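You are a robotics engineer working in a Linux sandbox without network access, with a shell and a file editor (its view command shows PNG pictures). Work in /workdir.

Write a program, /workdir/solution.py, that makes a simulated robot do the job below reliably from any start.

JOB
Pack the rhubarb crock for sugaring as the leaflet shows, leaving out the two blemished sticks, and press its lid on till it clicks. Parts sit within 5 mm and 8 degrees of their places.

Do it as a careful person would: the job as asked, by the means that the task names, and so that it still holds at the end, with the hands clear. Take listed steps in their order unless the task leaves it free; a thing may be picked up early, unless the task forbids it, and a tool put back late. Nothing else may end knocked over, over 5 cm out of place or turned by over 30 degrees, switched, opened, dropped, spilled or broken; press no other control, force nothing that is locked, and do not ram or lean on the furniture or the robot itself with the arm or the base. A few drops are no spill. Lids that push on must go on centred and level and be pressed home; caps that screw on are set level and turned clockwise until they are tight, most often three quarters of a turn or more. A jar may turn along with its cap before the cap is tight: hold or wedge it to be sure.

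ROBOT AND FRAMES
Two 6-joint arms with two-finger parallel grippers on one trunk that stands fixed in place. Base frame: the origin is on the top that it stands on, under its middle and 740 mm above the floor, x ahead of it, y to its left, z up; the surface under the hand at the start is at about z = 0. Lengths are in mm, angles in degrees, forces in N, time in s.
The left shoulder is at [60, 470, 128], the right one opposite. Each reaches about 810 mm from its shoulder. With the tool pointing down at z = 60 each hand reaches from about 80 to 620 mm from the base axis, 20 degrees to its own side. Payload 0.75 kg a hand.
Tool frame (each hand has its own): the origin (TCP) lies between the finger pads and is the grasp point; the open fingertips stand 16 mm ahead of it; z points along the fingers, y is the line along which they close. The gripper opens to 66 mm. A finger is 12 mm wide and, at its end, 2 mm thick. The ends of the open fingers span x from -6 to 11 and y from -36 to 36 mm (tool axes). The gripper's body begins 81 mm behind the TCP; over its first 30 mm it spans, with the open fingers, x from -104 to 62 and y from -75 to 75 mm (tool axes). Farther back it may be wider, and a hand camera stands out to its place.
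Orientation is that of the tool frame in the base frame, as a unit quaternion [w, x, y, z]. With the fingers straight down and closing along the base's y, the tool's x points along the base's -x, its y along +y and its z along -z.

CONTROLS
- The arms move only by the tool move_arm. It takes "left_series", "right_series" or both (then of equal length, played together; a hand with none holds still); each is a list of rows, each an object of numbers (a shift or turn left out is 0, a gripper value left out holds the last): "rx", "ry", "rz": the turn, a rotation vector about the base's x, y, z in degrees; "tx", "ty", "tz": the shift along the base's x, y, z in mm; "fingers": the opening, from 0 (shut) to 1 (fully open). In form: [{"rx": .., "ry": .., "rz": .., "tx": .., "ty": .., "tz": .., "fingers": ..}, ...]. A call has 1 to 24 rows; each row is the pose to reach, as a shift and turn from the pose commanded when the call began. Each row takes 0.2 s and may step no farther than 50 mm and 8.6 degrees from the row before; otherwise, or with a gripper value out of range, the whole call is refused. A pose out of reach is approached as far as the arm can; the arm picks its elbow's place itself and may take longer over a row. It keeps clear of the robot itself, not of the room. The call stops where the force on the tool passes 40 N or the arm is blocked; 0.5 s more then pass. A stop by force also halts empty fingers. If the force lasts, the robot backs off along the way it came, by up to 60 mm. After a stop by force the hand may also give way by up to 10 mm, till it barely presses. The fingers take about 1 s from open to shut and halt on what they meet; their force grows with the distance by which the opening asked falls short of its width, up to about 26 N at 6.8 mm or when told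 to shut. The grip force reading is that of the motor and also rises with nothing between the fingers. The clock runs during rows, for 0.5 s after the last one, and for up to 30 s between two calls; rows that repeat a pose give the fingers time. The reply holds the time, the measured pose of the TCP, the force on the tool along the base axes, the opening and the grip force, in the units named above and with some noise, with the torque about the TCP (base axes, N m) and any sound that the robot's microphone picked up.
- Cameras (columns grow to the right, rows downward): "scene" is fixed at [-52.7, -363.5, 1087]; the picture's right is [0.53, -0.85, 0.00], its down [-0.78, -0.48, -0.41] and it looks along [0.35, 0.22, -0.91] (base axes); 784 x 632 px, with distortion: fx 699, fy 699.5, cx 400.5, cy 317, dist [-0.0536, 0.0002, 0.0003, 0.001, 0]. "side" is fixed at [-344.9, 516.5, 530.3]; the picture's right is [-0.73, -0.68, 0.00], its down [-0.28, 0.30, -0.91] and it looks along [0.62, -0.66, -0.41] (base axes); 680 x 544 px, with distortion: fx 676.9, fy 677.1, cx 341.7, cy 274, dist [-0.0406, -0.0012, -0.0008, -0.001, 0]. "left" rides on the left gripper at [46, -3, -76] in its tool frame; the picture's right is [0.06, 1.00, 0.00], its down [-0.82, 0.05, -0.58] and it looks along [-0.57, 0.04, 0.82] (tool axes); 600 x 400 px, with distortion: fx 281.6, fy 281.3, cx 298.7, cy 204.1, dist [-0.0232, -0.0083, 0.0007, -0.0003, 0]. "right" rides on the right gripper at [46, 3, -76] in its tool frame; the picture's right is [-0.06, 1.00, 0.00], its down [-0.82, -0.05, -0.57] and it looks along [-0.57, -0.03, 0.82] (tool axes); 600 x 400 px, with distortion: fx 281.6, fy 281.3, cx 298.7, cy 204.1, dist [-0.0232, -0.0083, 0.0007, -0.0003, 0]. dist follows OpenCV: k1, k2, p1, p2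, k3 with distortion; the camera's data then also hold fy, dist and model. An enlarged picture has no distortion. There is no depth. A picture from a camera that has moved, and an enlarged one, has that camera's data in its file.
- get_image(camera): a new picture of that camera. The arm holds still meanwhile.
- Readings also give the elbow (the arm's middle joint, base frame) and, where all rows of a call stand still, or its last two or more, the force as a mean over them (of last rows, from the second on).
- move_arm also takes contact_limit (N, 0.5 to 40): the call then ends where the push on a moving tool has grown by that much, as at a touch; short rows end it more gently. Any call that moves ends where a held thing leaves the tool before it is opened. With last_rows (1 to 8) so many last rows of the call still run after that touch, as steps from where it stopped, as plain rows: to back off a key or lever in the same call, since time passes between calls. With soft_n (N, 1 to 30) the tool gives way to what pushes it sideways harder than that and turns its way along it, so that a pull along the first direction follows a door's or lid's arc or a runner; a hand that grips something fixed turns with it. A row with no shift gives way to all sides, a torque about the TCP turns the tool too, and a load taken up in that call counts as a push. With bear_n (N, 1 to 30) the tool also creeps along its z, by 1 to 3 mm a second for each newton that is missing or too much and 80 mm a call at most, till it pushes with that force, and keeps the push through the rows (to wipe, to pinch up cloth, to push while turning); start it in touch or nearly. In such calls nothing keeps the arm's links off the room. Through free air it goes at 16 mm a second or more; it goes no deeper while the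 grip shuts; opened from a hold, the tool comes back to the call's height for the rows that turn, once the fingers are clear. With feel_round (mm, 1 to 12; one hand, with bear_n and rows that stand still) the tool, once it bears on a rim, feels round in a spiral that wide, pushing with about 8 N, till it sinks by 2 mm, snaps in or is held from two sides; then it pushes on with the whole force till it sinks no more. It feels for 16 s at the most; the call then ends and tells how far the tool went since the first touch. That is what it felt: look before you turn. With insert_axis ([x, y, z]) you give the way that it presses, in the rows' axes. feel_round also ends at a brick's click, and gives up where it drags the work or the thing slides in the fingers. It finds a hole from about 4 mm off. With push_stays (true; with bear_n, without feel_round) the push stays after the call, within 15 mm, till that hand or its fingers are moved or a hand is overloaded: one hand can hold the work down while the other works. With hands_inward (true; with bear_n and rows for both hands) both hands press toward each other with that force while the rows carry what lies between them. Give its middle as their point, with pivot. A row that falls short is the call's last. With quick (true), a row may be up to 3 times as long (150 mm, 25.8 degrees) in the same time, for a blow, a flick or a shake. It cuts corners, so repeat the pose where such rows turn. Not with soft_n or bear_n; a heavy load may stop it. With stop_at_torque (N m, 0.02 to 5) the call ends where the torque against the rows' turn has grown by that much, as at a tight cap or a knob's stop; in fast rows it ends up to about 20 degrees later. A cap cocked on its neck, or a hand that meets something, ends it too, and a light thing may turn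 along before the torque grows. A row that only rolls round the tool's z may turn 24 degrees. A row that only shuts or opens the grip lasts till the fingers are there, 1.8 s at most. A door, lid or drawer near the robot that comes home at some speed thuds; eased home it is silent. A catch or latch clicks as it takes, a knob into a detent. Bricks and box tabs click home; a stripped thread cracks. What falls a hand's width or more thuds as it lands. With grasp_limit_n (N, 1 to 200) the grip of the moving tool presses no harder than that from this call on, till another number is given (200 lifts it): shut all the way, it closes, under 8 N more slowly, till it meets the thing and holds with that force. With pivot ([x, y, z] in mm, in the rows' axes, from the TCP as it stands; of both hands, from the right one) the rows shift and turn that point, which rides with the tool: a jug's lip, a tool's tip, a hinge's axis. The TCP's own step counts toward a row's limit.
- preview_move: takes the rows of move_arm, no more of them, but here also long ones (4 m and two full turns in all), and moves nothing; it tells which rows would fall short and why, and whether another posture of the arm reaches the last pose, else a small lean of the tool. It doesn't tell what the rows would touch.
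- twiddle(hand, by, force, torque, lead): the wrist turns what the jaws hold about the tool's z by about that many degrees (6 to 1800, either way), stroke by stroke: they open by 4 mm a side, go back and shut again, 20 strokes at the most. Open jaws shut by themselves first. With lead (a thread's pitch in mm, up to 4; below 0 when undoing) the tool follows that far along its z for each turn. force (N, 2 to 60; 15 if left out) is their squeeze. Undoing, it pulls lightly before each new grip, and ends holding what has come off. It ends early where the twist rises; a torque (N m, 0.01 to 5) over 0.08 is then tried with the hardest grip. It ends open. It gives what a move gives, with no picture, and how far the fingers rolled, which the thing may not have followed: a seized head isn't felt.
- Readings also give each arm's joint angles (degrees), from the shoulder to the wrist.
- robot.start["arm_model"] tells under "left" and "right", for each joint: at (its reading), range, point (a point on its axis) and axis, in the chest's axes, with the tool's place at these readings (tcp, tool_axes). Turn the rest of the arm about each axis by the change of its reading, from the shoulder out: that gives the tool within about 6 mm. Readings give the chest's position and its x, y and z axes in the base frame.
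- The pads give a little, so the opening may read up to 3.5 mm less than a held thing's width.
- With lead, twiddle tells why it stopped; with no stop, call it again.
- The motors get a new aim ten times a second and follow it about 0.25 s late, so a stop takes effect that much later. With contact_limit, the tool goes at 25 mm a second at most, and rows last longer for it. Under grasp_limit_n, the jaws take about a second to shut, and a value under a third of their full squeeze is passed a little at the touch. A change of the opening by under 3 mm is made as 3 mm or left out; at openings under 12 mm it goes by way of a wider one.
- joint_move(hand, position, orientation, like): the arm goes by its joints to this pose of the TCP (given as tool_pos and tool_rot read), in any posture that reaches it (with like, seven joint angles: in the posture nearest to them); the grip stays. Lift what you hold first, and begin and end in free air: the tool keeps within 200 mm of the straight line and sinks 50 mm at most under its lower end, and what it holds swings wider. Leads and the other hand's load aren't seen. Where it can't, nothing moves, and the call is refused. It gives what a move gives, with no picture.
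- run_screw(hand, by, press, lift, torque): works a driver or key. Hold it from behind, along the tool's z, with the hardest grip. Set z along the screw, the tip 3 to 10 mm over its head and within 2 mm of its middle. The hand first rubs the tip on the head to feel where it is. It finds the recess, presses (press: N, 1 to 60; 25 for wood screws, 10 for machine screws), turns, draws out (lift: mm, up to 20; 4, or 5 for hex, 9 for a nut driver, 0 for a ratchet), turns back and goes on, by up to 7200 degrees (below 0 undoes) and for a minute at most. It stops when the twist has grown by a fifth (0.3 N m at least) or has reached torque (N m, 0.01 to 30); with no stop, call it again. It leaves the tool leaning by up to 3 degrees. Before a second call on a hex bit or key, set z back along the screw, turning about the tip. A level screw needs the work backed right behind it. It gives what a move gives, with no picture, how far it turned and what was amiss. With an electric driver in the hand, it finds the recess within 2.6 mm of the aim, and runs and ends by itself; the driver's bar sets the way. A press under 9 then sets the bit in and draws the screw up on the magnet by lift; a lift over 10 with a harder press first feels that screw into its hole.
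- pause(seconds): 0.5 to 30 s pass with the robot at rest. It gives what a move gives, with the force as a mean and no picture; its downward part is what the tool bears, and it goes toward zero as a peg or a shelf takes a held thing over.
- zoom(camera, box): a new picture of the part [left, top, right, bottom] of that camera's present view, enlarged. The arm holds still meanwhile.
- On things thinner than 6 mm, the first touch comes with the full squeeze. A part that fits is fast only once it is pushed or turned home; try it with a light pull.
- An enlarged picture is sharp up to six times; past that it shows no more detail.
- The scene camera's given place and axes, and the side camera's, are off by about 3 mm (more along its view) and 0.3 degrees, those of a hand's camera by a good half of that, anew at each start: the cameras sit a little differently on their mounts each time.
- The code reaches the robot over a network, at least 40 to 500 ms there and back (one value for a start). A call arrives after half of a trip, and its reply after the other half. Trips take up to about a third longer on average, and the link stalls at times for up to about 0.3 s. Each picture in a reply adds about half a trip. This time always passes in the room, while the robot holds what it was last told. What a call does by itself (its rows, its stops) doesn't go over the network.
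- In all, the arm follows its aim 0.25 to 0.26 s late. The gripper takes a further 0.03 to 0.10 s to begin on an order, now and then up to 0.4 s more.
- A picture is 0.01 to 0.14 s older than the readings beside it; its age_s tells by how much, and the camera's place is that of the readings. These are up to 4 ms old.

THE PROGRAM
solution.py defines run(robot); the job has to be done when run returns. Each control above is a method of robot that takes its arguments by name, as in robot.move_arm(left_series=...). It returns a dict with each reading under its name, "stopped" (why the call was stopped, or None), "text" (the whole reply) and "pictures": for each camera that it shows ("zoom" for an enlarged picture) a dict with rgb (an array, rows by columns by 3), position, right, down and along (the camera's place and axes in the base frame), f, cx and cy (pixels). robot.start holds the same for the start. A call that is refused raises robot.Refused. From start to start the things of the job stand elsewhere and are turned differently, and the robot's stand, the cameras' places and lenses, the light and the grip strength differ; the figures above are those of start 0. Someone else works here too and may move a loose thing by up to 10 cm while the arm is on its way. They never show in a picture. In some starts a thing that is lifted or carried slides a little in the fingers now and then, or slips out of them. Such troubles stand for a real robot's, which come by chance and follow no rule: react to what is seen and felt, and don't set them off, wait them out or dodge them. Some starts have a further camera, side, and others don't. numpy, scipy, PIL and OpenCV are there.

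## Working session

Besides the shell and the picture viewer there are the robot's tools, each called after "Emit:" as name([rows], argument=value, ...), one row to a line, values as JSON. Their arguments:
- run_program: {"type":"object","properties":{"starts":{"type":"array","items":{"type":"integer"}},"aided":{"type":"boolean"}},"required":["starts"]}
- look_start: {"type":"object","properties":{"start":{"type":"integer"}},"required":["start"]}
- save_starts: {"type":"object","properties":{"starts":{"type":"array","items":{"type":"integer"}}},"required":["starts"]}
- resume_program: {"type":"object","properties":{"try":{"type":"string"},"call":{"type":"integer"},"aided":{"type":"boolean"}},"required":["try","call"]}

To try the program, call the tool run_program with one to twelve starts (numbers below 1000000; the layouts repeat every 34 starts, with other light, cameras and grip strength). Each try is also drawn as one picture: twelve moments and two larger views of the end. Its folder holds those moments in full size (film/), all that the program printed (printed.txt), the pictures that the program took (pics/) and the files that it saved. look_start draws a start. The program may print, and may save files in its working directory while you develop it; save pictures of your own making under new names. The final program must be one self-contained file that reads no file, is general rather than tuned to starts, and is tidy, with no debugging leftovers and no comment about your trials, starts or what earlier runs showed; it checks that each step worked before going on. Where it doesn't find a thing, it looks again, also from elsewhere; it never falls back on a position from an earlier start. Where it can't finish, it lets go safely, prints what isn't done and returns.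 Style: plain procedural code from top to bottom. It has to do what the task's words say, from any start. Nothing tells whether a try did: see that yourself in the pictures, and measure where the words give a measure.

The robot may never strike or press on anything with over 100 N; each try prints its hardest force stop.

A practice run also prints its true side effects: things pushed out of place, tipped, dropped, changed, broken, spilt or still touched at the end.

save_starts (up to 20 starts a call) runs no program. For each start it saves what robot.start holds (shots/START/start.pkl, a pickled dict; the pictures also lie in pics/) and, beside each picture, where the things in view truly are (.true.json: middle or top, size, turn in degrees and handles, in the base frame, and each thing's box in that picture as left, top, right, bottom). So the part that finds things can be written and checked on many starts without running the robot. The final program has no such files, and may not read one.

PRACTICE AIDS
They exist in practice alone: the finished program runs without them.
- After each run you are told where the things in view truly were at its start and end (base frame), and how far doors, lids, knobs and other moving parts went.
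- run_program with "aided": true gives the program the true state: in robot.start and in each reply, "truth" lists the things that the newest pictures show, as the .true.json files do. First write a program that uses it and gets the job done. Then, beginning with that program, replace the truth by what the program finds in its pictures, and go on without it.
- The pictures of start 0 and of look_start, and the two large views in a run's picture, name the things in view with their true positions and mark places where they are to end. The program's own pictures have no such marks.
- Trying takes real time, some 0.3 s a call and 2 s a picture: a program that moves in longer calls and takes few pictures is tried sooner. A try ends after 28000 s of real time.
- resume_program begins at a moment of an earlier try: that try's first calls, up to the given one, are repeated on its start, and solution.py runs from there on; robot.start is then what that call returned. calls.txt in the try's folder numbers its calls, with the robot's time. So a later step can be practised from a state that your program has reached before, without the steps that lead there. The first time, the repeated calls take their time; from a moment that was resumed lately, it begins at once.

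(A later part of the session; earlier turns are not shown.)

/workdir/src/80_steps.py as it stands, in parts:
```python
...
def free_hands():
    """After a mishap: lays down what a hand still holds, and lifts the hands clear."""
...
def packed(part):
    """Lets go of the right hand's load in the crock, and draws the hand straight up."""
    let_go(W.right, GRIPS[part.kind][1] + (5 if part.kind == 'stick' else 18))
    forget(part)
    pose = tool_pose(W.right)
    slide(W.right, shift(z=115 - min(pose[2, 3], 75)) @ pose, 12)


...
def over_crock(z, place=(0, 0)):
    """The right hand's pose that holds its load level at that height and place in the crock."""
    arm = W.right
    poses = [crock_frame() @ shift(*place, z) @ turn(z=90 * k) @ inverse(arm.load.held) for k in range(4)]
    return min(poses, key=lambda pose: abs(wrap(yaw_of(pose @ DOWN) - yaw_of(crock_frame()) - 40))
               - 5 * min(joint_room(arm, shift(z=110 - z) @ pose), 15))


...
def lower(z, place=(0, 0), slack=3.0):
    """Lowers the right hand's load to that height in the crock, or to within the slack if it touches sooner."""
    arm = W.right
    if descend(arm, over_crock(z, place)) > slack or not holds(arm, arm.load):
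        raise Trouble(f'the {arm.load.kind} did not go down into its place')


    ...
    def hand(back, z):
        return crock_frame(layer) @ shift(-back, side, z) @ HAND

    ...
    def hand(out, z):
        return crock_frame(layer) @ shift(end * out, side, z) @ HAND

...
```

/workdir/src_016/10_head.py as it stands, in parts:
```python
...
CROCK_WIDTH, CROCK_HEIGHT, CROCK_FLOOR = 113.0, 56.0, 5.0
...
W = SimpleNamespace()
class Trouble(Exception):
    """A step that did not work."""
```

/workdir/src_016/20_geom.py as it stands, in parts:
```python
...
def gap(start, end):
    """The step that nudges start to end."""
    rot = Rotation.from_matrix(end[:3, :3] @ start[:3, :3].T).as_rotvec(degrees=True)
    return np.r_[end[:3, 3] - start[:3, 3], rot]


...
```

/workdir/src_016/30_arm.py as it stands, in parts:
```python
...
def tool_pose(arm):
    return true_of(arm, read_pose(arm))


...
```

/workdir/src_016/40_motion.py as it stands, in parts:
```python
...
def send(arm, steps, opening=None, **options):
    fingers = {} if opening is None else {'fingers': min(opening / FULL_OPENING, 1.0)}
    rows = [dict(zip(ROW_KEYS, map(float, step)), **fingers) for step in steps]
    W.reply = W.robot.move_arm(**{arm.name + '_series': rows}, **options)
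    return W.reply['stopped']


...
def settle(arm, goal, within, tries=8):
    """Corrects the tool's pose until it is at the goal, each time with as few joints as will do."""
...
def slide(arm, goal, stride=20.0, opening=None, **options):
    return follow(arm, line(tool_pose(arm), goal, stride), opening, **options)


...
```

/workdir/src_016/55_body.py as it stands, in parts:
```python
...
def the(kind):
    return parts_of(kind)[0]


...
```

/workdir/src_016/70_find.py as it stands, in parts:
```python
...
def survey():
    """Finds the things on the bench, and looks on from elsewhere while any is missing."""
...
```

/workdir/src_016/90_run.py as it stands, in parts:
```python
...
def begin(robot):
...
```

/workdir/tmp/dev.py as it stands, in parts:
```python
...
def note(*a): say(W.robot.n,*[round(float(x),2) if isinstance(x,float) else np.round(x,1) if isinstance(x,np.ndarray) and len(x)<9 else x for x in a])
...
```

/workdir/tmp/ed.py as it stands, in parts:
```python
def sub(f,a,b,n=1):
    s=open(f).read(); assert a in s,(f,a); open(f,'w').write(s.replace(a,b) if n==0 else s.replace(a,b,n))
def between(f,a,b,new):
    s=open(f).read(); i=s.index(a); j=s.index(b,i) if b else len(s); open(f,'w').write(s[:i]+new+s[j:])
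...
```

```bash
cd /workdir && cat src/80_steps.py src/90_run.py; cat tmp/ed.py; cat tmp/dev.py; cat tmp/inj.py
```

```text
# ---------------------------------------------------------------- taking and laying down

# The low things that may be in a finger's way, each with the shape that is fitted to it.
NEIGHBOURS = {'board': 'board', 'band': 'band', 'stick': 'stick', 'blemished': 'stick'}


def refit(part, views, guess, reach):
    """Updates the pose of a part that lies on the bench, and of a stick also which side is up."""
    if part.kind == 'stick':
        for rolls in ((0, 180), range(0, 360, 45)):
            fit = fit_stick(views, guess, rolls, np.array([30, 30, 2, 15, 2, 20]), reach)
            if fit.share > 0.6:
                break
        fit.share *= is_sound(*shade_of(views[0], fit.pose))
    else:
        fit = fit_part(views, part.kind, guess, LEVEL + (0, 0, 1, 0, 0, 0), reach)
    note('refit', part.kind, fit.share, gap(part.pose, fit.pose), bulge_of(views[-1], fit.pose) if part.kind == 'stick' else '')
    if fit.share < 0.45:
        raise Trouble(f'the {part.kind} is not where it was')
    part.pose = fit.pose
    if part.kind == 'stick' and part.roll != 90:
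        part.roll = 180 if bulge_of(views[-1], fit.pose) < 0.35 else 0


def refit_neighbours(part, view, planned):
    """Measures the things next to a part in the same picture, so that the room for the fingers is known.
    They may be off by as much as the part itself was."""
    points, offset = carry(part.pose, part_points(part.kind)), shift(*gap(planned, part.pose)[:2])
    for other in [other for other in W.parts if other.kind in NEIGHBOURS and other is not part]:
        if np.abs(beyond(PRISMS[other.kind][0], carry(inverse(other.pose), points)[:, :2])).min() < 35:
            guesses = (other.pose, offset @ other.pose) if apart(planned, part.pose) < 25 else (other.pose,)
            fit = max((fit_part([view], NEIGHBOURS[other.kind], guess, np.array([10, 10, 0, 0, 0, 0.3]), 7)
                       for guess in guesses), key=lambda fit: fit.share)
            note('neighbour', other.kind, fit.share, gap(other.pose, fit.pose)[:2])
            if fit.share > 0.3:
                other.pose = fit.pose


def holds(arm, part):
    return -7 < width(arm) - GRIPS[part.kind][1] < 4 and W.reply[arm.name + '_grasp_force'] > 5


def check_load(arm):
    """Measures how the part lies in the hand. A stick that feels narrow is gripped on its side."""
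    part, tool = arm.load, tool_pose(arm)
    if not holds(arm, part):
        raise Trouble(f'the {part.kind} slipped out of the fingers')
    view = look_at(arm, part)
    if part.kind == 'stick':
        for other in W.parts:
            if other is not part and other.kind in ('stick', 'blemished', 'crock', 'weight'):
                hide(view, carry(other.pose, part_points(other.kind)))
        part.roll = 90 if width(arm) < STICK_HEIGHT - 0.5 else 180 * (part.roll == 180)
        fit = fit_stick([view], tool @ part.held, {part.roll, wrap(-part.roll)}, np.array([5, 1, 1.2, 8, 3, 2]), 8)
    else:
        fit = fit_part([view], part.kind, tool @ part.held, np.array([4, 4, 3, 3, 3, 6]), 8)
    note('load', part.kind, fit.share, gap(HAND @ part.held, HAND @ inverse(tool) @ fit.pose), part.roll, width(arm))
    if fit.share < 0.4:
        raise Trouble(f'the {part.kind} does not lie in the hand as it should')
    part.held = inverse(tool) @ fit.pose


def close_on(arm, part):
    """Shuts the fingers on a part, which they centre, and a stick also square to themselves."""
    set_fingers(arm, 0)
    if not holds(arm, part):
        raise Trouble(f'the fingers missed the {part.kind}')
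    held = HAND @ inverse(tool_pose(arm)) @ part.pose
    if part.kind == 'stick':
        way = held[:3, 0] * np.sign(held[0, 0])
        held = shift(*held[:3, 3]) @ turn(y=-np.degrees(np.arctan2(way[2], way[0])))
    held[1, 3] = 0
    arm.load, part.held = part, inverse(HAND) @ held


def let_go(arm, opening):
    """Opens the fingers, and notes where the load stays."""
    if arm.load:
        arm.load.pose, arm.load = tool_pose(arm) @ arm.load.held, None
    set_fingers(arm, opening)


def rise(arm, height=70):
    """Draws the hand back the way that it points, and up."""
    pose = tool_pose(arm)
    way = np.array([0, 0, 1]) - pose[:3, 2]
    slide(arm, shift(*(height * way / np.linalg.norm(way))) @ pose, 15)


def take(part, grip):
    """Looks at a part, grips it and lifts it. False if it lies otherwise than the grip was planned for."""
    arm, planned = grip.arm, part.pose
    if not arm.sightings:
        tune(arm)
        return False
    part.failed.append(grip)
    make_way(arm)
    travel(arm, look_pose(part, grip.pose), FULL_OPENING)
    views = [look_at(arm, part, 30)]
    refit(part, views, resting(part.kind, planned), 20)
    refit_neighbours(part, views[0], planned)
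    part.pose = resting(part.kind, part.pose)
    room = rate_grip(arm, part, grip.pose, grip.opening)[0]
    note('room', grip.room, room)
    if room < min(grip.room, 5) - 2 - len(part.failed) or grip.purpose not in (None, purpose_of(part)):
        return False
    above = part.pose @ grip.pose @ shift(z=30) @ HAND
    slide(arm, above, opening=max(grip.opening, 38))
    settle(arm, above, 1.5, 2)
    refit(part, views + [look_at(arm, part)], part.pose, 5)
    goal = part.pose @ grip.pose @ HAND
    slide(arm, goal @ shift(z=-18), 8, grip.opening)
    settle(arm, goal @ shift(z=-18), 1.5, 2)
    short = descend(arm, goal)
    if short > 8:
        raise Trouble(f'the hand did not get down to the {part.kind}')
    if presses(arm):
        goal = shift(z=short + 1.5) @ goal
        slide(arm, goal)
    settle(arm, goal, 1.1, 4)
    note('grip', gap(tool_pose(arm), goal), W.reply[arm.name + '_force'])
    close_on(arm, part)
    part.homes.append(tool_pose(arm) @ part.held)
    rise(arm, 85)
    check_load(arm)
    part.failed = []
    return True


def put_down(arm, pose):
    """Lays the load on the bench and draws back."""
    part, goal = arm.load, pose @ inverse(arm.load.held)
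    travel(arm, shift(z=50) @ goal)
    slide(arm, shift(z=6) @ goal, 12)
    settle(arm, shift(z=1) @ goal, 1.0, 3)
    let_go(arm, width(arm) + 14)
    part.pose = pose
    rise(arm)


def turn_over(arm):
    """Stands the held stick on its end, and grips it anew so that it can be laid flat side down."""
    stick = arm.load
    path, turned = plan_turn(arm, stick)
    travel(arm, shift(z=45) @ path[0])
    settle(arm, shift(z=45) @ path[0], 1.5, 3)
    slide(arm, shift(z=5) @ path[0], 8)
    settle(arm, shift(z=-0.5) @ path[0], 1.0, 4)
    let_go(arm, 50)
    stick.pose, stick.roll = turned, 0
    if follow(arm, path[1:]):
        raise Trouble('the hand was stopped while it turned a stick over')
    settle(arm, path[-1], 1.2, 4)
    close_on(arm, stick)
    slide(arm, shift(z=50) @ path[-1], 15)
    check_load(arm)


def free_hands():
    """After a mishap: lays down what a hand still holds, and lifts the hands clear."""
    for arm in (W.right, W.left):
        part = arm.load
        if part and holds(arm, part):
            slide(arm, drawn_in(arm, tool_pose(arm)) if tool_pose(arm)[2, 3] > 140 else shift(z=85) @ tool_pose(arm), 15)
            put_down(arm, free_spot(arm, part) if part.kind == 'stick' else part.homes[-1])
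        elif tool_pose(arm)[2, 3] < 130:
            arm.load = None
            set_fingers(arm, max(width(arm), min(width(arm) + 6, 40)))
            rise(arm, 80)
        arm.load = None


# ---------------------------------------------------------------- the crock

def crock_frame(layer=0):
    """The crock's frame, turned so that a layer's sticks lie along its x axis."""
    return the('crock').pose @ turn(z=90 * layer)


def floor_of(layer):
    """The height at which a layer lies; the weight is the third."""
    return CROCK_FLOOR + GRID_THICK + layer * STICK_HEIGHT


def face_crock():
    """Of the crock's four like poses, chooses the one that suits the right arm best."""
    def price(pose):
        hands = [pose @ turn(z=yaw) @ shift(-END_GRIP, side, z) @ HAND
                 for yaw in (0, 90) for side in (-20, 20) for z in (70, 130)]
        return max(abs(polar(W.right, hand)[5]) - 5 * min(room_at(W.right, hand, 30), 10) for hand in hands)

    the('crock').pose = min(map(crock_frame, range(4)), key=price)


def fit_crock():
    """A picture of the crock from where the right hand is, and the crock's pose in it."""
    arm, crock = W.right, the('crock')
    view = look(arm, carry(crock.pose, slab(150, 150, 1, 30, CROCK_HEIGHT)))
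    if arm.load:
        hide(view, carry(view.tool @ arm.load.held, part_points(arm.load.kind) * 1.04))
    fit = locate(view, 'crock', shift(z=-crock.pose[2, 3]) @ crock.pose, np.array([30, 30, 1, 0, 0, 15]))
    note('crock', fit.share, gap(crock.pose, fit.pose)[[0, 1, 2, 5]])
    if fit.share < 0.4:
        raise Trouble('the crock is not where it was')
    return view, fit.pose


def go_above(layer):
    """Takes the right hand to where it sees all of the crock, along the layer's sticks if it can."""
    make_way(W.right)
    for k in (0, 1, -1, 2):
        pose = viewpoint(W.right, carry(crock_frame(), (0, 0, CROCK_HEIGHT)), yaw_of(crock_frame(layer + k)), 190)
        if pose is not None:
            return travel(W.right, pose, FULL_OPENING)
    raise Trouble('the crock is out of reach')


def view_crock(layer=0):
    """Measures the crock and the grid's stem from above, and returns the picture."""
    for _ in range(3):
        go_above(layer)
        before = the('crock').pose
        view, the('crock').pose = fit_crock()
        if apart(before, the('crock').pose) < 12:
            break
    stem = fit_part([view], 'stem', crock_frame() @ shift(z=CROCK_FLOOR), np.array([5, 5, 0, 0, 0, 0]), 6)
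    if stem.share > 0.6 and apart(stem.pose, crock_frame()) < 7:
        W.stem = inverse(crock_frame()) @ stem.pose
    report('top', stem.share, stem_place())
    return view


def stem_place(layer=0):
    """How far the stem stands from the crock's middle, along and across the layer."""
    return (turn(z=-90 * layer) @ W.stem)[:2, 3]


def is_in_place(view, kind, z):
    """Whether the picture shows the part level at that height in the middle of the crock."""
    place = crock_frame() @ shift(z=z)
    fit = fit_part([view], kind, place, np.array([5, 5, 6, 4, 4, 8]), 8)
    miss = gap(place, fit.pose)
    note('in place', kind, fit.share, miss)
    return fit.share > 0.45 and np.linalg.norm(miss[:3]) < 7 and np.linalg.norm(miss[3:]) < 8


def is_covered(view, layer, side, half_width=5):
    """Whether a stick of the layer lies that far to the side: it is red, and even along its length."""
    strip = [[(x, side + y, floor_of(layer) + STICK_HEIGHT / 2) for x in range(-38, 39)]
             for y in range(-half_width, half_width + 1)]
    pixels = project(view, carry(crock_frame(layer), strip))
    red, uneven = (sample(view.red, pixels) > 0.3).mean(), np.abs(np.diff(sample(view.light, pixels).mean(0))).mean()
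    note('covered', side, red, uneven * 10)
    return red > 0.7 and uneven < 0.055


def on_rim(view, layer):
    """The end and the side at which a stick of the layer rests on the crock's rim, or None."""
    sides = np.arange(-50, 51)
    for end, least in ((-1, 0.12), (1, 0.4)):
        rim = [[(end * x, side, CROCK_HEIGHT) for side in sides] for x in (51, 53, 55)]
        red = (sample(view.red, project(view, carry(crock_frame(layer), rim))) > least).all(0)
        if red.sum() > 5:
            return end, np.median(sides[red])
    return None


def packed(part):
    """Lets go of the right hand's load in the crock, and draws the hand straight up."""
    let_go(W.right, GRIPS[part.kind][1] + (5 if part.kind == 'stick' else 18))
    forget(part)
    pose = tool_pose(W.right)
    slide(W.right, shift(z=115 - min(pose[2, 3], 75)) @ pose, 12)


# ---------------------------------------------------------------- grid, weight and lid

def fetch(kind):
    """Takes the grid, the weight or the lid with the right hand, and carries it over the crock."""
    view_crock()
    for _ in range(4):
        grip = best_grip(W.right, the(kind))
        if not grip:
            raise Trouble(f'the {kind} is out of reach')
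        if take(the(kind), grip):
            travel(W.right, over_crock(100))
            return check_load(W.right)
    raise Trouble(f'the {kind} could not be picked up')


def over_crock(z, place=(0, 0)):
    """The right hand's pose that holds its load level at that height and place in the crock."""
    arm = W.right
    poses = [crock_frame() @ shift(*place, z) @ turn(z=90 * k) @ inverse(arm.load.held) for k in range(4)]
    return min(poses, key=lambda pose: abs(wrap(yaw_of(pose @ DOWN) - yaw_of(crock_frame()) - 40))
               - 5 * min(joint_room(arm, shift(z=110 - z) @ pose), 15))


def hover(z, place=(0, 0)):
    """Brings the right hand's load exactly to a height and place above the crock, and anew if it slides meanwhile."""
    arm = W.right
    for _ in range(4):
        held = arm.load.held
        slide(arm, over_crock(z, place), 6)
        settle(arm, over_crock(z, place), 0.9)
        check_load(arm)
        if np.abs(gap(held, arm.load.held)).max() < 1.6 and apart(tool_pose(arm), over_crock(z, place)) < 2:
            return
    raise Trouble(f'the {arm.load.kind} could not be brought over its place')


def lower(z, place=(0, 0), slack=3.0):
    """Lowers the right hand's load to that height in the crock, or to within the slack if it touches sooner."""
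    arm = W.right
    if descend(arm, over_crock(z, place)) > slack or not holds(arm, arm.load):
        raise Trouble(f'the {arm.load.kind} did not go down into its place')


def seat_grid():
    fetch('grid')
    hover(CROCK_HEIGHT + 8)
    lower(CROCK_FLOOR + 8)
    settle(W.right, over_crock(CROCK_FLOOR + 8), 0.9)
    lower(CROCK_FLOOR, slack=5)
    packed(the('grid'))
    if not any(is_in_place(view_crock(layer), 'grid', CROCK_FLOOR) for layer in (0, 1)):
        raise Trouble('the grid does not lie in its place')
    W.wanted['grid'] = 0


def tune_at_crock():
    """Refines the right arm's errors on the grid in the crock, where they matter most."""
    grid = SimpleNamespace(kind='grid', pose=crock_frame() @ shift(z=CROCK_FLOOR))
    if sight(W.right, grid, [(yaw_of(crock_frame(layer)), 185) for layer in (0, 1)], 12.0):
        view_crock()
        W.stem = inverse(crock_frame()) @ grid.pose


def seat_weight():
    fetch('weight')
    stem, stem_top = stem_place(), CROCK_FLOOR + STEM_TOP
    hover(stem_top + 7, stem)
    lower(stem_top - 10, stem)
    lower(floor_of(2) + 1, 0.7 * stem, slack=6)
    packed(the('weight'))
    if not any(is_in_place(view_crock(layer), 'weight', floor_of(2)) for layer in (0, 1)):
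        raise Trouble('the weight does not lie in its place')
    W.wanted['weight'] = 0


def close_lid():
    arm, home = W.right, CROCK_HEIGHT - LID_OVERLAP
    fetch('lid')
    hover(CROCK_HEIGHT + 7)
    lower(home + 2)
    for z in np.arange(home, home - 12, -2):
        stopped = slide(arm, over_crock(z), 3)
        note('lid', z, stopped, gap(tool_pose(arm), over_crock(48)), W.reply['right_force'], W.reply.get('heard'))
        if stopped or 'snap' in str(W.reply.get('heard')):
            break
    if 'snap' not in str(W.reply.get('heard')):
        raise Trouble('the lid did not click')
    packed(the('lid'))
    go_above(0)
    if not is_in_place(look(arm), 'lid', home):
        raise Trouble('the lid does not sit level on the crock')
    W.wanted['lid'] = 0


# ---------------------------------------------------------------- the sticks

def next_grip():
    """A stick and a grip on it: one that serves at once if there is any, else one to move the stick by."""
    sticks = sorted(parts_of('stick'), key=lambda stick: (len(stick.failed), apart(stick.pose, crock_frame())))
    for stick in sticks:
        grip = len(stick.failed) == len(sticks[0].failed) and best_grip(W.right, stick, purpose_of(stick))
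        if grip:
            return stick, grip
    for stick in sticks:
        grips = list(filter(None, (best_grip(arm, stick) for arm in (W.right, W.left))))
        if grips:
            return stick, min(grips, key=lambda grip: grip.price)
    raise Trouble('no stick is in reach')


def stick_in_hand(layer):
    """Gets a sound stick into the right hand, held by its end with its flat side down."""
    for _ in range(16):
        stick, grip = next_grip()
        note('stick', grip.arm.name, grip.purpose, ps(stick.pose), grip.price)
        if grip.purpose == 'crock':
            view_crock(layer)
        if not take(stick, grip):
            continue
        held = HAND @ stick.held
        note('held', ps(held), stick.roll)
        if grip.purpose == purpose_of(stick) == 'crock' and abs(held[0, 3] - END_GRIP) < 3 and tilt_of(held) < 7:
            return stick
        if grip.purpose == purpose_of(stick) == 'turn':
            turn_over(grip.arm)
        put_down(grip.arm, free_spot(grip.arm, stick))
    raise Trouble('no stick could be picked up')


def stick_ahead(arm):
    """How far the held stick's middle is ahead of the fingers. Its cut face tells if it has slid."""
    view, known = look_at(arm, arm.load), (HAND @ arm.load.held)[0, 3]
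    fit = fit_part([view], 'cut', view.tool @ arm.load.held, np.array([8, 1.5, 0, 6, 0, 0]), 8)
    seen = (HAND @ inverse(view.tool) @ fit.pose)[0, 3]
    report('hover', fit.share, known, seen)
    if abs(seen - known) > 3 or not holds(arm, arm.load):
        raise Trouble('a stick slid in the fingers')
    return (seen + known) / 2


def lay_stick(layer, side, tips):
    """Lets a stick into the crock, that far to the side and with the fingertips at that height."""
    arm = W.right
    stick = stick_in_hand(layer)
    side += stem_place(layer)[1] / 2

    def hand(back, z):
        return crock_frame(layer) @ shift(-back, side, z) @ HAND

    travel(arm, hand(END_GRIP, 110))
    slide(arm, hand(END_GRIP, 90))
    if apart(fit_crock()[1], crock_frame()) > 12:
        raise Trouble('the crock is not where it was')
    for back in stick_ahead(arm) - np.array([0.8, 3, 5]):
        slide(arm, hand(back, 88), 10)
        settle(arm, hand(back, 84), 1.5, 2)
        slide(arm, hand(back, 72), 6)
        settle(arm, hand(back, 69), 1.0, 4)
        if descend(arm, hand(back, 51)) < 2.5:
            break
    else:
        raise Trouble('a stick did not go down into the crock')
    if tips + 12 < 48:
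        slide(arm, hand(back, tips + 12), 6)
        settle(arm, hand(back, tips + 12), 1.2, 2)
    settle(arm, hand(back, tips), 1.1, 4)
    note('release', gap(tool_pose(arm), hand(back, tips)), width(arm))
    packed(stick)
    check_stick(layer, side)
    W.wanted['stick'] -= 1


def check_stick(layer, side):
    """Checks that a stick lies in its lane, and pushes it in if one end has stayed on the rim."""
    for _ in range(4):
        view = view_crock(layer)
        caught = on_rim(view, layer)
        if caught:
            push_in(layer, *caught)
        elif any(is_covered(view, layer, side + aside) for aside in (0, -4, 4)):
            return
    raise Trouble('a stick does not lie in its place')


def push_in(layer, end, side):
    """Pushes a stick's end off the rim with the shut fingers."""
    arm = W.right
    note('PUSH IN', end, side)

    def hand(out, z):
        return crock_frame(layer) @ shift(end * out, side, z) @ HAND

    travel(arm, hand(80, 100), 4)
    slide(arm, hand(80, CROCK_HEIGHT + 6), 10)
    settle(arm, hand(80, CROCK_HEIGHT + 4), 1.2, 3)
    slide(arm, hand(57, CROCK_HEIGHT + 4), 3)
    slide(arm, hand(70, 100), 10)


def spread_sticks(layer):
    """Pushes a layer's first two sticks out to the walls, with a finger on each side of the stem."""
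    arm, tips = W.right, floor_of(layer) + 7

    def hand(side, z):
        return crock_frame(1 - layer) @ shift(side, 0, z) @ HAND

    for out in (24, 25, 26):
        view_crock(layer)
        middle = stem_place(1 - layer)[0] / 2
        travel(arm, hand(middle, 100), 36)
        settle(arm, hand(middle, 85), 1.2, 4)
        slide(arm, hand(middle, tips + 14), 10)
        settle(arm, hand(middle, tips + 12), 1.2, 3)
        if descend(arm, hand(middle, tips)) > 2.5:
            raise Trouble('the fingers did not go down between the sticks')
        for side in (1, -1):
            slide(arm, hand(side * (out - 3), tips), 4)
            settle(arm, hand(side * out, tips), 1.0, 4)
            note('pushed', gap(tool_pose(arm), hand(side * out, tips)))
        slide(arm, hand(0, tips + 7), 10)
        slide(arm, hand(0, 100))
        view = view_crock(layer)
        if all(is_covered(view, layer, 40 * side) and not is_covered(view, layer, 26 * side, 1) for side in (1, -1)):
            return
    raise Trouble('the first two sticks do not lie at the walls')


# ---------------------------------------------------------------- the job

def begin(robot):
    W.robot, W.reply, W.parts, W.scene_error, W.stem = robot, robot.start, [], np.eye(4), np.eye(4)
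    W.wanted = {'board': 1, 'crock': 1, 'grid': 1, 'stick': 8, 'weight': 1, 'lid': 1}
    W.casts = {name: cast_of(picture) for name, picture in robot.start['pictures'].items()}
    W.right, W.left = new_arm('right'), new_arm('left')
    new_part('mast foot', np.eye(4))
    new_part('mast', shift(z=90) @ turn(y=-15))
    for arm in (W.right, W.left):
        new_part('arm foot', shift(*arm.shoulder[:2]))


def job():
    """The steps in their order, each with its name and arguments."""
    steps = [('finding the parts', survey), ('calibrating the arm', tune, W.right), ('facing the crock', face_crock),
             ('the grid', seat_grid), ('calibrating at the crock', tune_at_crock)]
    for layer in (0, 1):
        name, floor = f'layer {layer + 1}', floor_of(layer)
        steps += [(name, lay_stick, layer, side, max(floor + 7, 25)) for side in (-20.5, 20.5)]
        steps += [(name, spread_sticks, layer)]
        steps += [(name, lay_stick, layer, side, floor + 17.5) for side in (-18.2, 18.2)]
    return steps + [('the weight', seat_weight), ('the lid', close_lid)]


def persist(step, *arguments):
    """Does a step; after a mishap it frees the hands, finds the parts anew and tries again."""
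    for tries_left in range(5, -1, -1):
        try:
            return step(*arguments)
        except (Trouble, W.robot.Refused) as trouble:
            note('TROUBLE', trouble)
            if not tries_left:
                raise
        free_hands()
        survey()


def run(robot):
    begin(robot)
    steps = job()
    try:
        while steps:
            note('STEP', steps[0][0], steps[0][2:] if steps[0][1] is not tune else '')
            persist(*steps[0][1:])
            steps.pop(0)
        print('The crock is packed and its lid has clicked.')
    except Exception as trouble:
        note_exception()
        print(f'Stopped: {trouble}. Not done:', ', '.join(dict.fromkeys(step[0] for step in steps)))
    try:
        free_hands()
        park(W.right)
    except (Trouble, robot.Refused) as trouble:
        print(f'The hands could not be parked: {trouble}')
def sub(f,a,b,n=1):
    s=open(f).read(); assert a in s,(f,a); open(f,'w').write(s.replace(a,b) if n==0 else s.replace(a,b,n))
def between(f,a,b,new):
    s=open(f).read(); i=s.index(a); j=s.index(b,i) if b else len(s); open(f,'w').write(s[:i]+new+s[j:])
H,G,A,M,P,B,L,F,S,R=['/workdir/src/'+n+'.py' for n in '10_head 20_geom 30_arm 40_motion 50_pics 55_body 60_plan 70_find 80_steps 90_run'.split()]
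# development helpers
import pickle, time, os
LOG=[]
def say(*a):
    with open('dev.txt','a') as f: print(*a,file=f)
np.set_printoptions(precision=2,suppress=True,linewidth=200)
class Spy:
    def __init__(s,r): s._r=r; s.start=r.start; s.Refused=r.Refused; s.n=0; s.truth={}
    def __getattr__(s,name):
        f=getattr(s._r,name)
        def g(**k):
            r=f(**k); s.n+=1
            if r.get('truth'): s.truth=r['truth']
            LOG.append((s.n,name,k,{a:b for a,b in r.items() if a!='pictures'}))
            return r
        return g
_view_of=view_of
VIEWS=[]
def view_of(picture,name,arm=None):
    v=_view_of(picture,name,arm)
    q={k:x for k,x in picture.items() if k!='rgb'}
    q.update(name=name,crock=the('crock').pose.copy() if parts_of('crock') else None,scene_error=W.scene_error,jpg=cv2.imencode('.jpg',np.ascontiguousarray(picture['rgb'][...,::-1]),[1,98])[1],call=getattr(W.robot,'n',0),arm=arm.name if arm else None,reply={a:b for a,b in W.reply.items() if a not in('pictures','truth','text')})
    if arm: q.update(error=arm.error.copy(),mount=arm.mount,load=None if arm.load is None else dict(vars(arm.load)))
    import inspect
    q['where']=[f.function for f in inspect.stack()[1:5]]
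    VIEWS.append(q); v.index=len(VIEWS)-1
    return v
def dump():
    pickle.dump(dict(log=LOG,settles=SET,views=VIEWS,start={a:b for a,b in W.robot.start.items() if a!='pictures'}),open('log.pkl','wb'))
_settle=settle
def settle(arm,goal,within,tries=8):
    n=W.robot.n; ok=_settle(arm,goal,within,tries); SET.append((within,tries,W.robot.n-n,ok)); return ok
SET=[]
def truth(n,src=None):
    return [upright(t['centre'][0],t['centre'][1],t['foot_top_z'][0],t['yaw']) for t in (src or W.robot.start['truth']) if t['name']==n]
def ps(T): return np.r_[T[:3,3],yaw_of(T),tilt_of(T)]

KIND={'glass crock':'crock','drain grid':'grid','crock weight':'weight','crock lid':'lid','rhubarb board':'board','sound rhubarb stick':'stick','blemished rhubarb stick':'blemished'}
def note(*a): say(W.robot.n,*[round(float(x),2) if isinstance(x,float) else np.round(x,1) if isinstance(x,np.ndarray) and len(x)<9 else x for x in a])
def note_exception():
    import traceback; say(traceback.format_exc())
def tpose(t): return upright(t['centre'][0],t['centre'][1],t['foot_top_z'][0],t['yaw'])
def peek(what):
    arm=W.right; c=tool_pose(arm)[:3,3]; name='side' if 'side' in W.robot.start['pictures'] else 'scene'
    first=W.robot.start['pictures'][name]; seen=carry(inverse(camera_pose(first)),c-(0,0,30)); px=seen[:2]/seen[2]*first['f']+(first['cx'],first['cy'])
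    size=np.array(first['rgb'].shape[1::-1]); span=size/3.5; corner=np.clip(px-span/2,0,size-span)
    view_of(W.robot.zoom(camera=name,box=[int(v) for v in np.r_[corner,corner+span]])['pictures']['zoom'],name)
    say(W.robot.n,'PEEK',what,[(t['centre'],t['yaw'],t['tilt']) for t in W.robot.truth if np.hypot(*(t['centre'][:2]-c[:2]))<50])
def report(what,*more):
    note(what,*more)
    c=[t for t in W.robot.truth if t['name']=='glass crock']
    if not c: return
    C=aligned(tpose(c[0]),the('crock').pose); out=[]
    for t in W.robot.truth:
        p=carry(inverse(C),t['centre'])
        if np.hypot(*p[:2])<60 and t is not c[0]: out.append('%s(%.0f %.0f %.0f y%.0f t%d)'%(KIND.get(t['name'],'?')[:2],*p,wrap(t['yaw']-yaw_of(C),90),t['tilt']))
    say(W.robot.n,'TRUE',what,gap(the('crock').pose,C)[[0,1,5]].round(1),' '.join(out))
_run=run
def run(robot):
    try: _run(Spy(robot))
    finally: dump()
# fault injection
_ahead=stick_ahead; CNT=[0]
def stick_ahead(arm):
    CNT[0]+=1; e={1:-6.5,4:-6.5,6:6.0,7:-6.5}.get(CNT[0],0); note('INJECT',e)
    return _ahead(arm)+e
def sabotage():
    global check_load
    stick,grip=next_grip()
    take(stick,grip)
    stick.roll=90
    put_down(grip.arm,free_spot(grip.arm,stick))
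    grip=best_grip(W.right,stick,'turn')
    take(stick,grip); stick.roll=90
    keep=check_load; check_load=lambda arm:None
    try: turn_over(W.right)
    finally: check_load=keep
    put_down(W.right,free_spot(W.right,stick))
    note('SABOTAGED',ps(stick.pose),[(t['centre'],t['tilt']) for t in W.robot.truth if t['name'].startswith('sound') and t['tilt']>20])
_job=job
def job():
    s=_job(); return s[:5]+[('sabotage',sabotage)]+s[5:]
```

```bash
cd /workdir && ls runs/016 | head -30; for d in runs/016/*/; do echo $d; grep -A0 -E "^[0-9]+ lid |in place lid" $d/dev.txt | cut -c1-170; grep -B3 -m1 -E "^[0-9]+ lid " $d/dev.txt | grep descend | cut -c1-150; done 2>&1 | head -90
```

```text
runs/016/*/
grep: runs/016/*//dev.txt: No such file or directory
grep: runs/016/*//dev.txt: No such file or directoryls: cannot access 'runs/016': No such file or directory
```

```bash
cd /workdir && ls; ls runs | tail -30; cat tmp/chk.py
```

```text
__pycache__
mk.sh
pics
runs
shots
solution.py
src
src_016
start0
tmp
014_start200
014_start202
014_start223
015_start208
015_start218
015_start219
015_start220
015_start222
015_start224
015_start225
015_start226
015_start228
015_start229
015_start230
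015_start236
016_start233
016_start235
016_start237
016_start240
016_start241
016_start243
016_start244
016_start245
016_start246
016_start247
016_start248
016_start258
017_start271
017_start277
017_start282
# chk.py prefix : end state from the aided logs
from off import *
for d in sorted(glob.glob('/workdir/runs/'+sys.argv[1]+'*')):
    D=pickle.load(open(d+'/log.pkl','rb')); txt=open(d+'/dev.txt').read()
    T=None
    for n,name,k,r in D['log']:
        t=r.get('truth') or []
        if any(x['name']=='glass crock' for x in t) and sum(x['name'].startswith('sound') for x in t)>=(0 if T is None else 8): T=t
    if T is None: print(d[-8:],'no truth',open(d+'/printed.txt').read()[-150:].strip(),'| troubles',txt.count('TROUBLE'),'push',txt.count('PUSH'),'stops',sum(1 for l in D['log'] if l[3].get('stopped'))); continue
    C=tpose([t for t in T if t['name']=='glass crock'][0]); c0=tpose([t for t in D['start']['truth'] if t['name']=='glass crock'][0]); out=[]; ok=True
    for t in T:
        p=carry(inverse(C),t['centre']); a=wrap(t['yaw']-yaw_of(C),90)
        if t['name'].startswith('sound'):
            if abs(wrap(t['yaw']-yaw_of(C),180))>45: p=p[[1,0,2]]
            e=np.linalg.norm([p[0],min(abs(abs(p[1])-y) for y in (17.2,39.7)),min(abs(p[2]-z) for z in (20,38))])
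        elif t['name'] in('drain grid','crock weight','crock lid'): e=np.linalg.norm(p-(0,0,{'drain grid':40,'crock weight':58,'crock lid':77}[t['name']]))
        else: continue
        out.append((t['name'].split()[-1][:2],e,max(abs(a),t['tilt']))); ok&=e<=5 and out[-1][2]<=8
    print(d[-8:],'OK ' if ok and len(out)==11 else 'BAD',' '.join('%s%.1f/%.0f'%(o[0] if o[0]!='st' else '',*o[1:]) for o in out),'drift %.0f'%apart(C,c0),'| troubles',txt.count('TROUBLE'),'push',txt.count('PUSH'),'stops',sum(1 for l in D['log'] if l[3].get('stopped')),'calls',len(D['log']))
```

```bash
cd /workdir && for d in runs/016*; do echo $d; grep -B1 -m1 -E "^[0-9]+ lid " $d/dev.txt | grep descend | cut -c1-110; grep -E "^[0-9]+ lid " $d/dev.txt | tail -1| cut -c1-130; done 2>&1 | head -60; python3 - <<'E'
import pickle
D=pickle.load(open('/workdir/runs/016_start233/log.pkl','rb'))
for n,name,k,r in D['log']:
    if r.get('heard'): print(n,name,repr(r['heard']))
print(D['log'][-8][3].keys())
E
```

```text
runs/016_start233
565 descend [ 0.8  0.1 -0.5  0.1 -0.1 -0. ] [1.3, 1.4, 2.8] 28.1
569 lid 42.0 None [-0.2 -0.1  0.9 -0.4  0.2  0. ] [-0.4, -1.2, 18.3] snap
runs/016_start235
549 descend [-0.3 -0.6  0.  -0.3  0.1 -0.1] [0.2, -0.5, 3.5] 28.6
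553 lid 42.0 None [-0.3 -0.5  1.  -0.4  0.2  0. ] [-2.7, -1.6, 16.1] snap
runs/016_start237
490 descend [-0.1  0.2 -1.1 -0.1  0.1  0.1] [0.6, 0.9, 3.1] 28.6
493 lid 44.0 None [-0.1 -0.3  1.5 -0.3  0.2 -0. ] [0.0, 0.3, 13.6] snap
runs/016_start240
536 descend [-0.4 -0.   1.3 -0.   0.1  0.1] [0.8, -0.3, 3.4] 28.4
540 lid 42.0 None [-0.4 -0.2  1.8 -0.3  0.2 -0.3] [-0.3, 0.4, 16.9] snap
runs/016_start241
550 descend [ 0.   0.1 -0.8 -0.1  0.1  0. ] [6.3, 11.5, 0.4] 28.6
554 lid 42.0 None [-0.4 -1.   0.5 -0.4  0.3  0. ] [-1.8, -2.4, 14.2] snap
runs/016_start243
527 descend [-0.1  0.1 -0.4  0.  -0.  -0. ] [-0.6, -0.1, 3.3] 28.1
530 lid 44.0 None [-0.1  0.   1.5 -0.2  0.2 -0. ] [1.8, 0.7, 11.5] snap
runs/016_start244
584 descend [-0.5  0.2 -0.4  0.1  0.1 -0. ] [0.6, 1.0, 3.9] 28.1
588 lid 42.0 None [-0.6 -0.6  1.4 -0.4  0.4 -0. ] [1.0, 2.1, 16.9] snap
runs/016_start245
529 descend [-0.1  0.4  1.1 -0.1 -0.1 -0.3] [-0.8, 1.1, 1.5] 28.1
532 lid 44.0 None [ 1.  -0.3  1.5 -0.2  0.1  0.2] [-0.2, 4.3, 11.4] snap
runs/016_start246
581 descend [ 0.3  0.1  0.5 -0.  -0.2  0.1] [0.2, 1.6, 3.1] 28.7
584 lid 44.0 None [-0.1  0.1  0.4 -0.4  0.2 -0. ] [0.0, -1.5, 17.9] snap
runs/016_start247
556 descend [ 0.2  0.2  0.5  0.3 -0.1  0. ] [-0.5, 0.1, 2.6] 28.6
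559 lid 44.0 None [-0.4  0.   0.7 -0.5  0.2  0.2] [2.2, 2.8, 11.2] snap
runs/016_start248
506 descend [ 0.1 -0.3  0.1  0.1 -0.1  0.1] [0.5, -0.3, 2.1] 28.5
508 lid 46.0 None [ 0.2  0.2  0.6  0.  -0.2 -0. ] [-1.7, 0.5, 12.2] snap
runs/016_start258
549 descend [ 0.4  0.5  1.3  0.2 -0.1  0. ] [0.9, 1.6, 1.6] 28.7
553 lid 42.0 None [-0.   0.4  1.3 -0.2  0.3 -0.1] [0.4, -1.6, 16.6] snap
569 move_arm 'snap'
dict_keys(['stopped', 'text', 'time_s', 'left_tool_pos', 'left_tool_rot', 'left_force', 'left_ft_torque', 'left_width', 'left_grasp_force', 'left_joint angles', 'left_elbow', 'right_tool_pos', 'right_tool_rot', 'right_force', 'right_ft_torque', 'right_width', 'right_grasp_force', 'right_joint angles', 'right_elbow', "right joints allow a turn about the tool's z of", 'chest position', 'chest axes', 'truth'])
```

```bash
cd /workdir && python3 - <<'E'
exec(open('/workdir/tmp/ed.py').read())
sub(M,"""    W.reply = W.robot.move_arm(**{arm.name + '_series': rows}, **options)
""","""    W.reply = W.robot.move_arm(**{arm.name + '_series': rows}, **options)
    W.clicked |= 'snap' in str(W.reply.get('heard'))
""")
between(S,"    lower(home + 2)\n","    packed(the('lid'))","""    W.clicked = False
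    lower(home + 2)
    for z in np.arange(home, home - 12, -2):
        if W.clicked or slide(arm, over_crock(z), 3):
            break
        note('lid', z, gap(tool_pose(arm), over_crock(48)), W.reply['right_force'], W.reply.get('heard'))
    if not W.clicked:
        raise Trouble('the lid did not click')
""")
between(S,"    slide(arm, hand(80, CROCK_HEIGHT + 6), 10)","    slide(arm, hand(70, 100), 10)","""    slide(arm, hand(80, CROCK_HEIGHT + 10), 10)
    settle(arm, hand(80, CROCK_HEIGHT + 8), 1.2, 3)
    slide(arm, hand(58, CROCK_HEIGHT + 7), 3)
    settle(arm, hand(53, CROCK_HEIGHT + 7), 1.2, 3)
""")
between(R,"    for tries_left in range(5, -1, -1):","\n\ndef run","""    for attempt in range(ATTEMPTS):
        try:
            if attempt:
                free_hands()
                survey()
            return step(*arguments)
        except (Trouble, W.robot.Refused) as trouble:
            print(f'Trouble: {trouble}.')
            note('TROUBLE', trouble)
    raise Trouble('a step failed again and again')
""")
sub(R,"def begin(robot):\n","ATTEMPTS = 6\n\n\ndef begin(robot):\n")
sub(R,"    W.robot, W.reply, W.parts, W.scene_error, W.stem = robot, robot.start, [], np.eye(4), np.eye(4)\n",
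"    W.robot, W.reply, W.clicked = robot, robot.start, False\n    W.parts, W.scene_error, W.stem = [], np.eye(4), np.eye(4)\n")
E
grep -n "options" src/*.py; grep -n "note(\|report(\|note_exception" src/*.py | wc -l
```

```text
src/40_motion.py:51:def send(arm, steps, opening=None, **options):
src/40_motion.py:54:    W.reply = W.robot.move_arm(**{arm.name + '_series': rows}, **options)
src/40_motion.py:59:def follow(arm, poses, opening=None, **options):
src/40_motion.py:69:        stopped = send(arm, steps, opening, **options)
src/40_motion.py:97:def slide(arm, goal, stride=20.0, opening=None, **options):
src/40_motion.py:98:    return follow(arm, line(tool_pose(arm), goal, stride), opening, **options)
src/40_motion.py:114:def set_fingers(arm, opening, **options):
src/40_motion.py:117:    send(arm, [gap(aim_for(arm, joints + arm.lag), aim_for(arm, joints))], opening, **options)
24
```

```bash
cd /workdir && sed -i 's/, \*\*options//g' src/40_motion.py && cat > tmp/strip.py <<'E'
# builds the final solution.py from src/, without the development notes
import re,glob,ast
s=''.join(open(f).read() for f in sorted(glob.glob('/workdir/src/*.py')))
s=''.join(l for l in s.splitlines(True) if not re.match(r'\s*(note|report|note_exception)\(',l))
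open('/workdir/solution.py','w').write(s.rstrip()+'\n')
tree=ast.parse(s)
loads={n.id for n in ast.walk(tree) if isinstance(n,ast.Name) and isinstance(n.ctx,ast.Load)}
import builtins
defined=set()
for n in tree.body:
    names=[n.name] if isinstance(n,(ast.FunctionDef,ast.ClassDef)) else [a.asname or a.name for a in n.names] if isinstance(n,(ast.Import,ast.ImportFrom)) else [t.id for t in ast.walk(n) if isinstance(t,ast.Name) and isinstance(t.ctx,ast.Store)]
    defined|=set(names)
    for x in names:
        if x not in loads and x!='run': print('unused',x)
for f in tree.body:
    if isinstance(f,ast.FunctionDef):
        st={n.id for n in ast.walk(f) if isinstance(n,ast.Name) and isinstance(n.ctx,ast.Store)}|{n.arg for n in ast.walk(f) if isinstance(n,ast.arg)}|{n.name for n in ast.walk(f) if isinstance(n,(ast.FunctionDef,ast.ExceptHandler)) and n is not f and n.name}
        ld={n.id for n in ast.walk(f) if isinstance(n,ast.Name) and isinstance(n.ctx,ast.Load)}
        for x in st-ld-{'_'}: print('unused local',f.name,x)
        for x in ld-st-defined-set(dir(builtins)): print('UNDEFINED',f.name,x)
        for x in st&defined: print('shadows',f.name,x)
for i,l in enumerate(s.splitlines(),1):
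    if len(l)>120: print('long',i,len(l),l.strip()[:70])
print(len(s.splitlines()),'lines')
E
python3 tmp/strip.py
```

```text
shadows outline width
shadows slab width
shadows joints_for rise
shadows stick_edges sight
shadows glass_border beyond
shadows glass_border rise
long 31 123 'weight': [(WEIGHT_WIDTH, WEIGHT_WIDTH, 1, WEIGHT_THICK), (2 * HUB_RAD
long 467 122 edges.append((carry(side, np.c_[np.full(24, out / 2), along, np.full(2
long 560 122 return SimpleNamespace(view=view, points=points[found], pixels=met[fou
long 616 123 fine = [find_holes(view, fit.pose) if kind == 'grid' else trace_edges(
long 624 124 fit = max((fit_part(views, 'stick', guess @ turn(x=roll), freedom, rea
long 721 122 return np.min([outside(np.c_[beyond(prism, local[:, :2]), local[:, 2] 
long 865 130 choices = [(abs(along + 12) / 20 + abs(pitch) / 10 + abs(roll) / 4 + (
long 908 130 poses = [upright(x, y, 0, yaw) for x, y, yaw in product(range(110, 460
long 917 126 if not on_level(points) or clearance(points, *others) < margin or any(
long 944 134 overs = [shift(*carry(standing, (-END_GRIP, 0, 0))) @ turn(z=yaw_of(to
long 968 121 plan = cv2.warpPerspective((mask - 0.5) * view.clear, warp, PLAN_SIZE,
long 1014 126 _, labels, boxes, _ = cv2.connectedComponentsWithStats(cv2.morphologyE
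long 1067 121 adopt(kind, sorted(seen, key=lambda place: place.red - place.blue if k
long 1110 126 return max([fit] + [fit_part([view], kind, guess, freedom, reach) for 
long 1123 125 fit = locate(look_at(arm, part, 25 if arm.sightings else 45), part.kin
long 1140 124 kind, slack, stands = (('grid', 12.0, ((0, 245), (110, 225), (-110, 26
long 1314 121 slide(arm, drawn_in(arm, tool_pose(arm)) if tool_pose(arm)[2, 3] > 140
1699 lines
```

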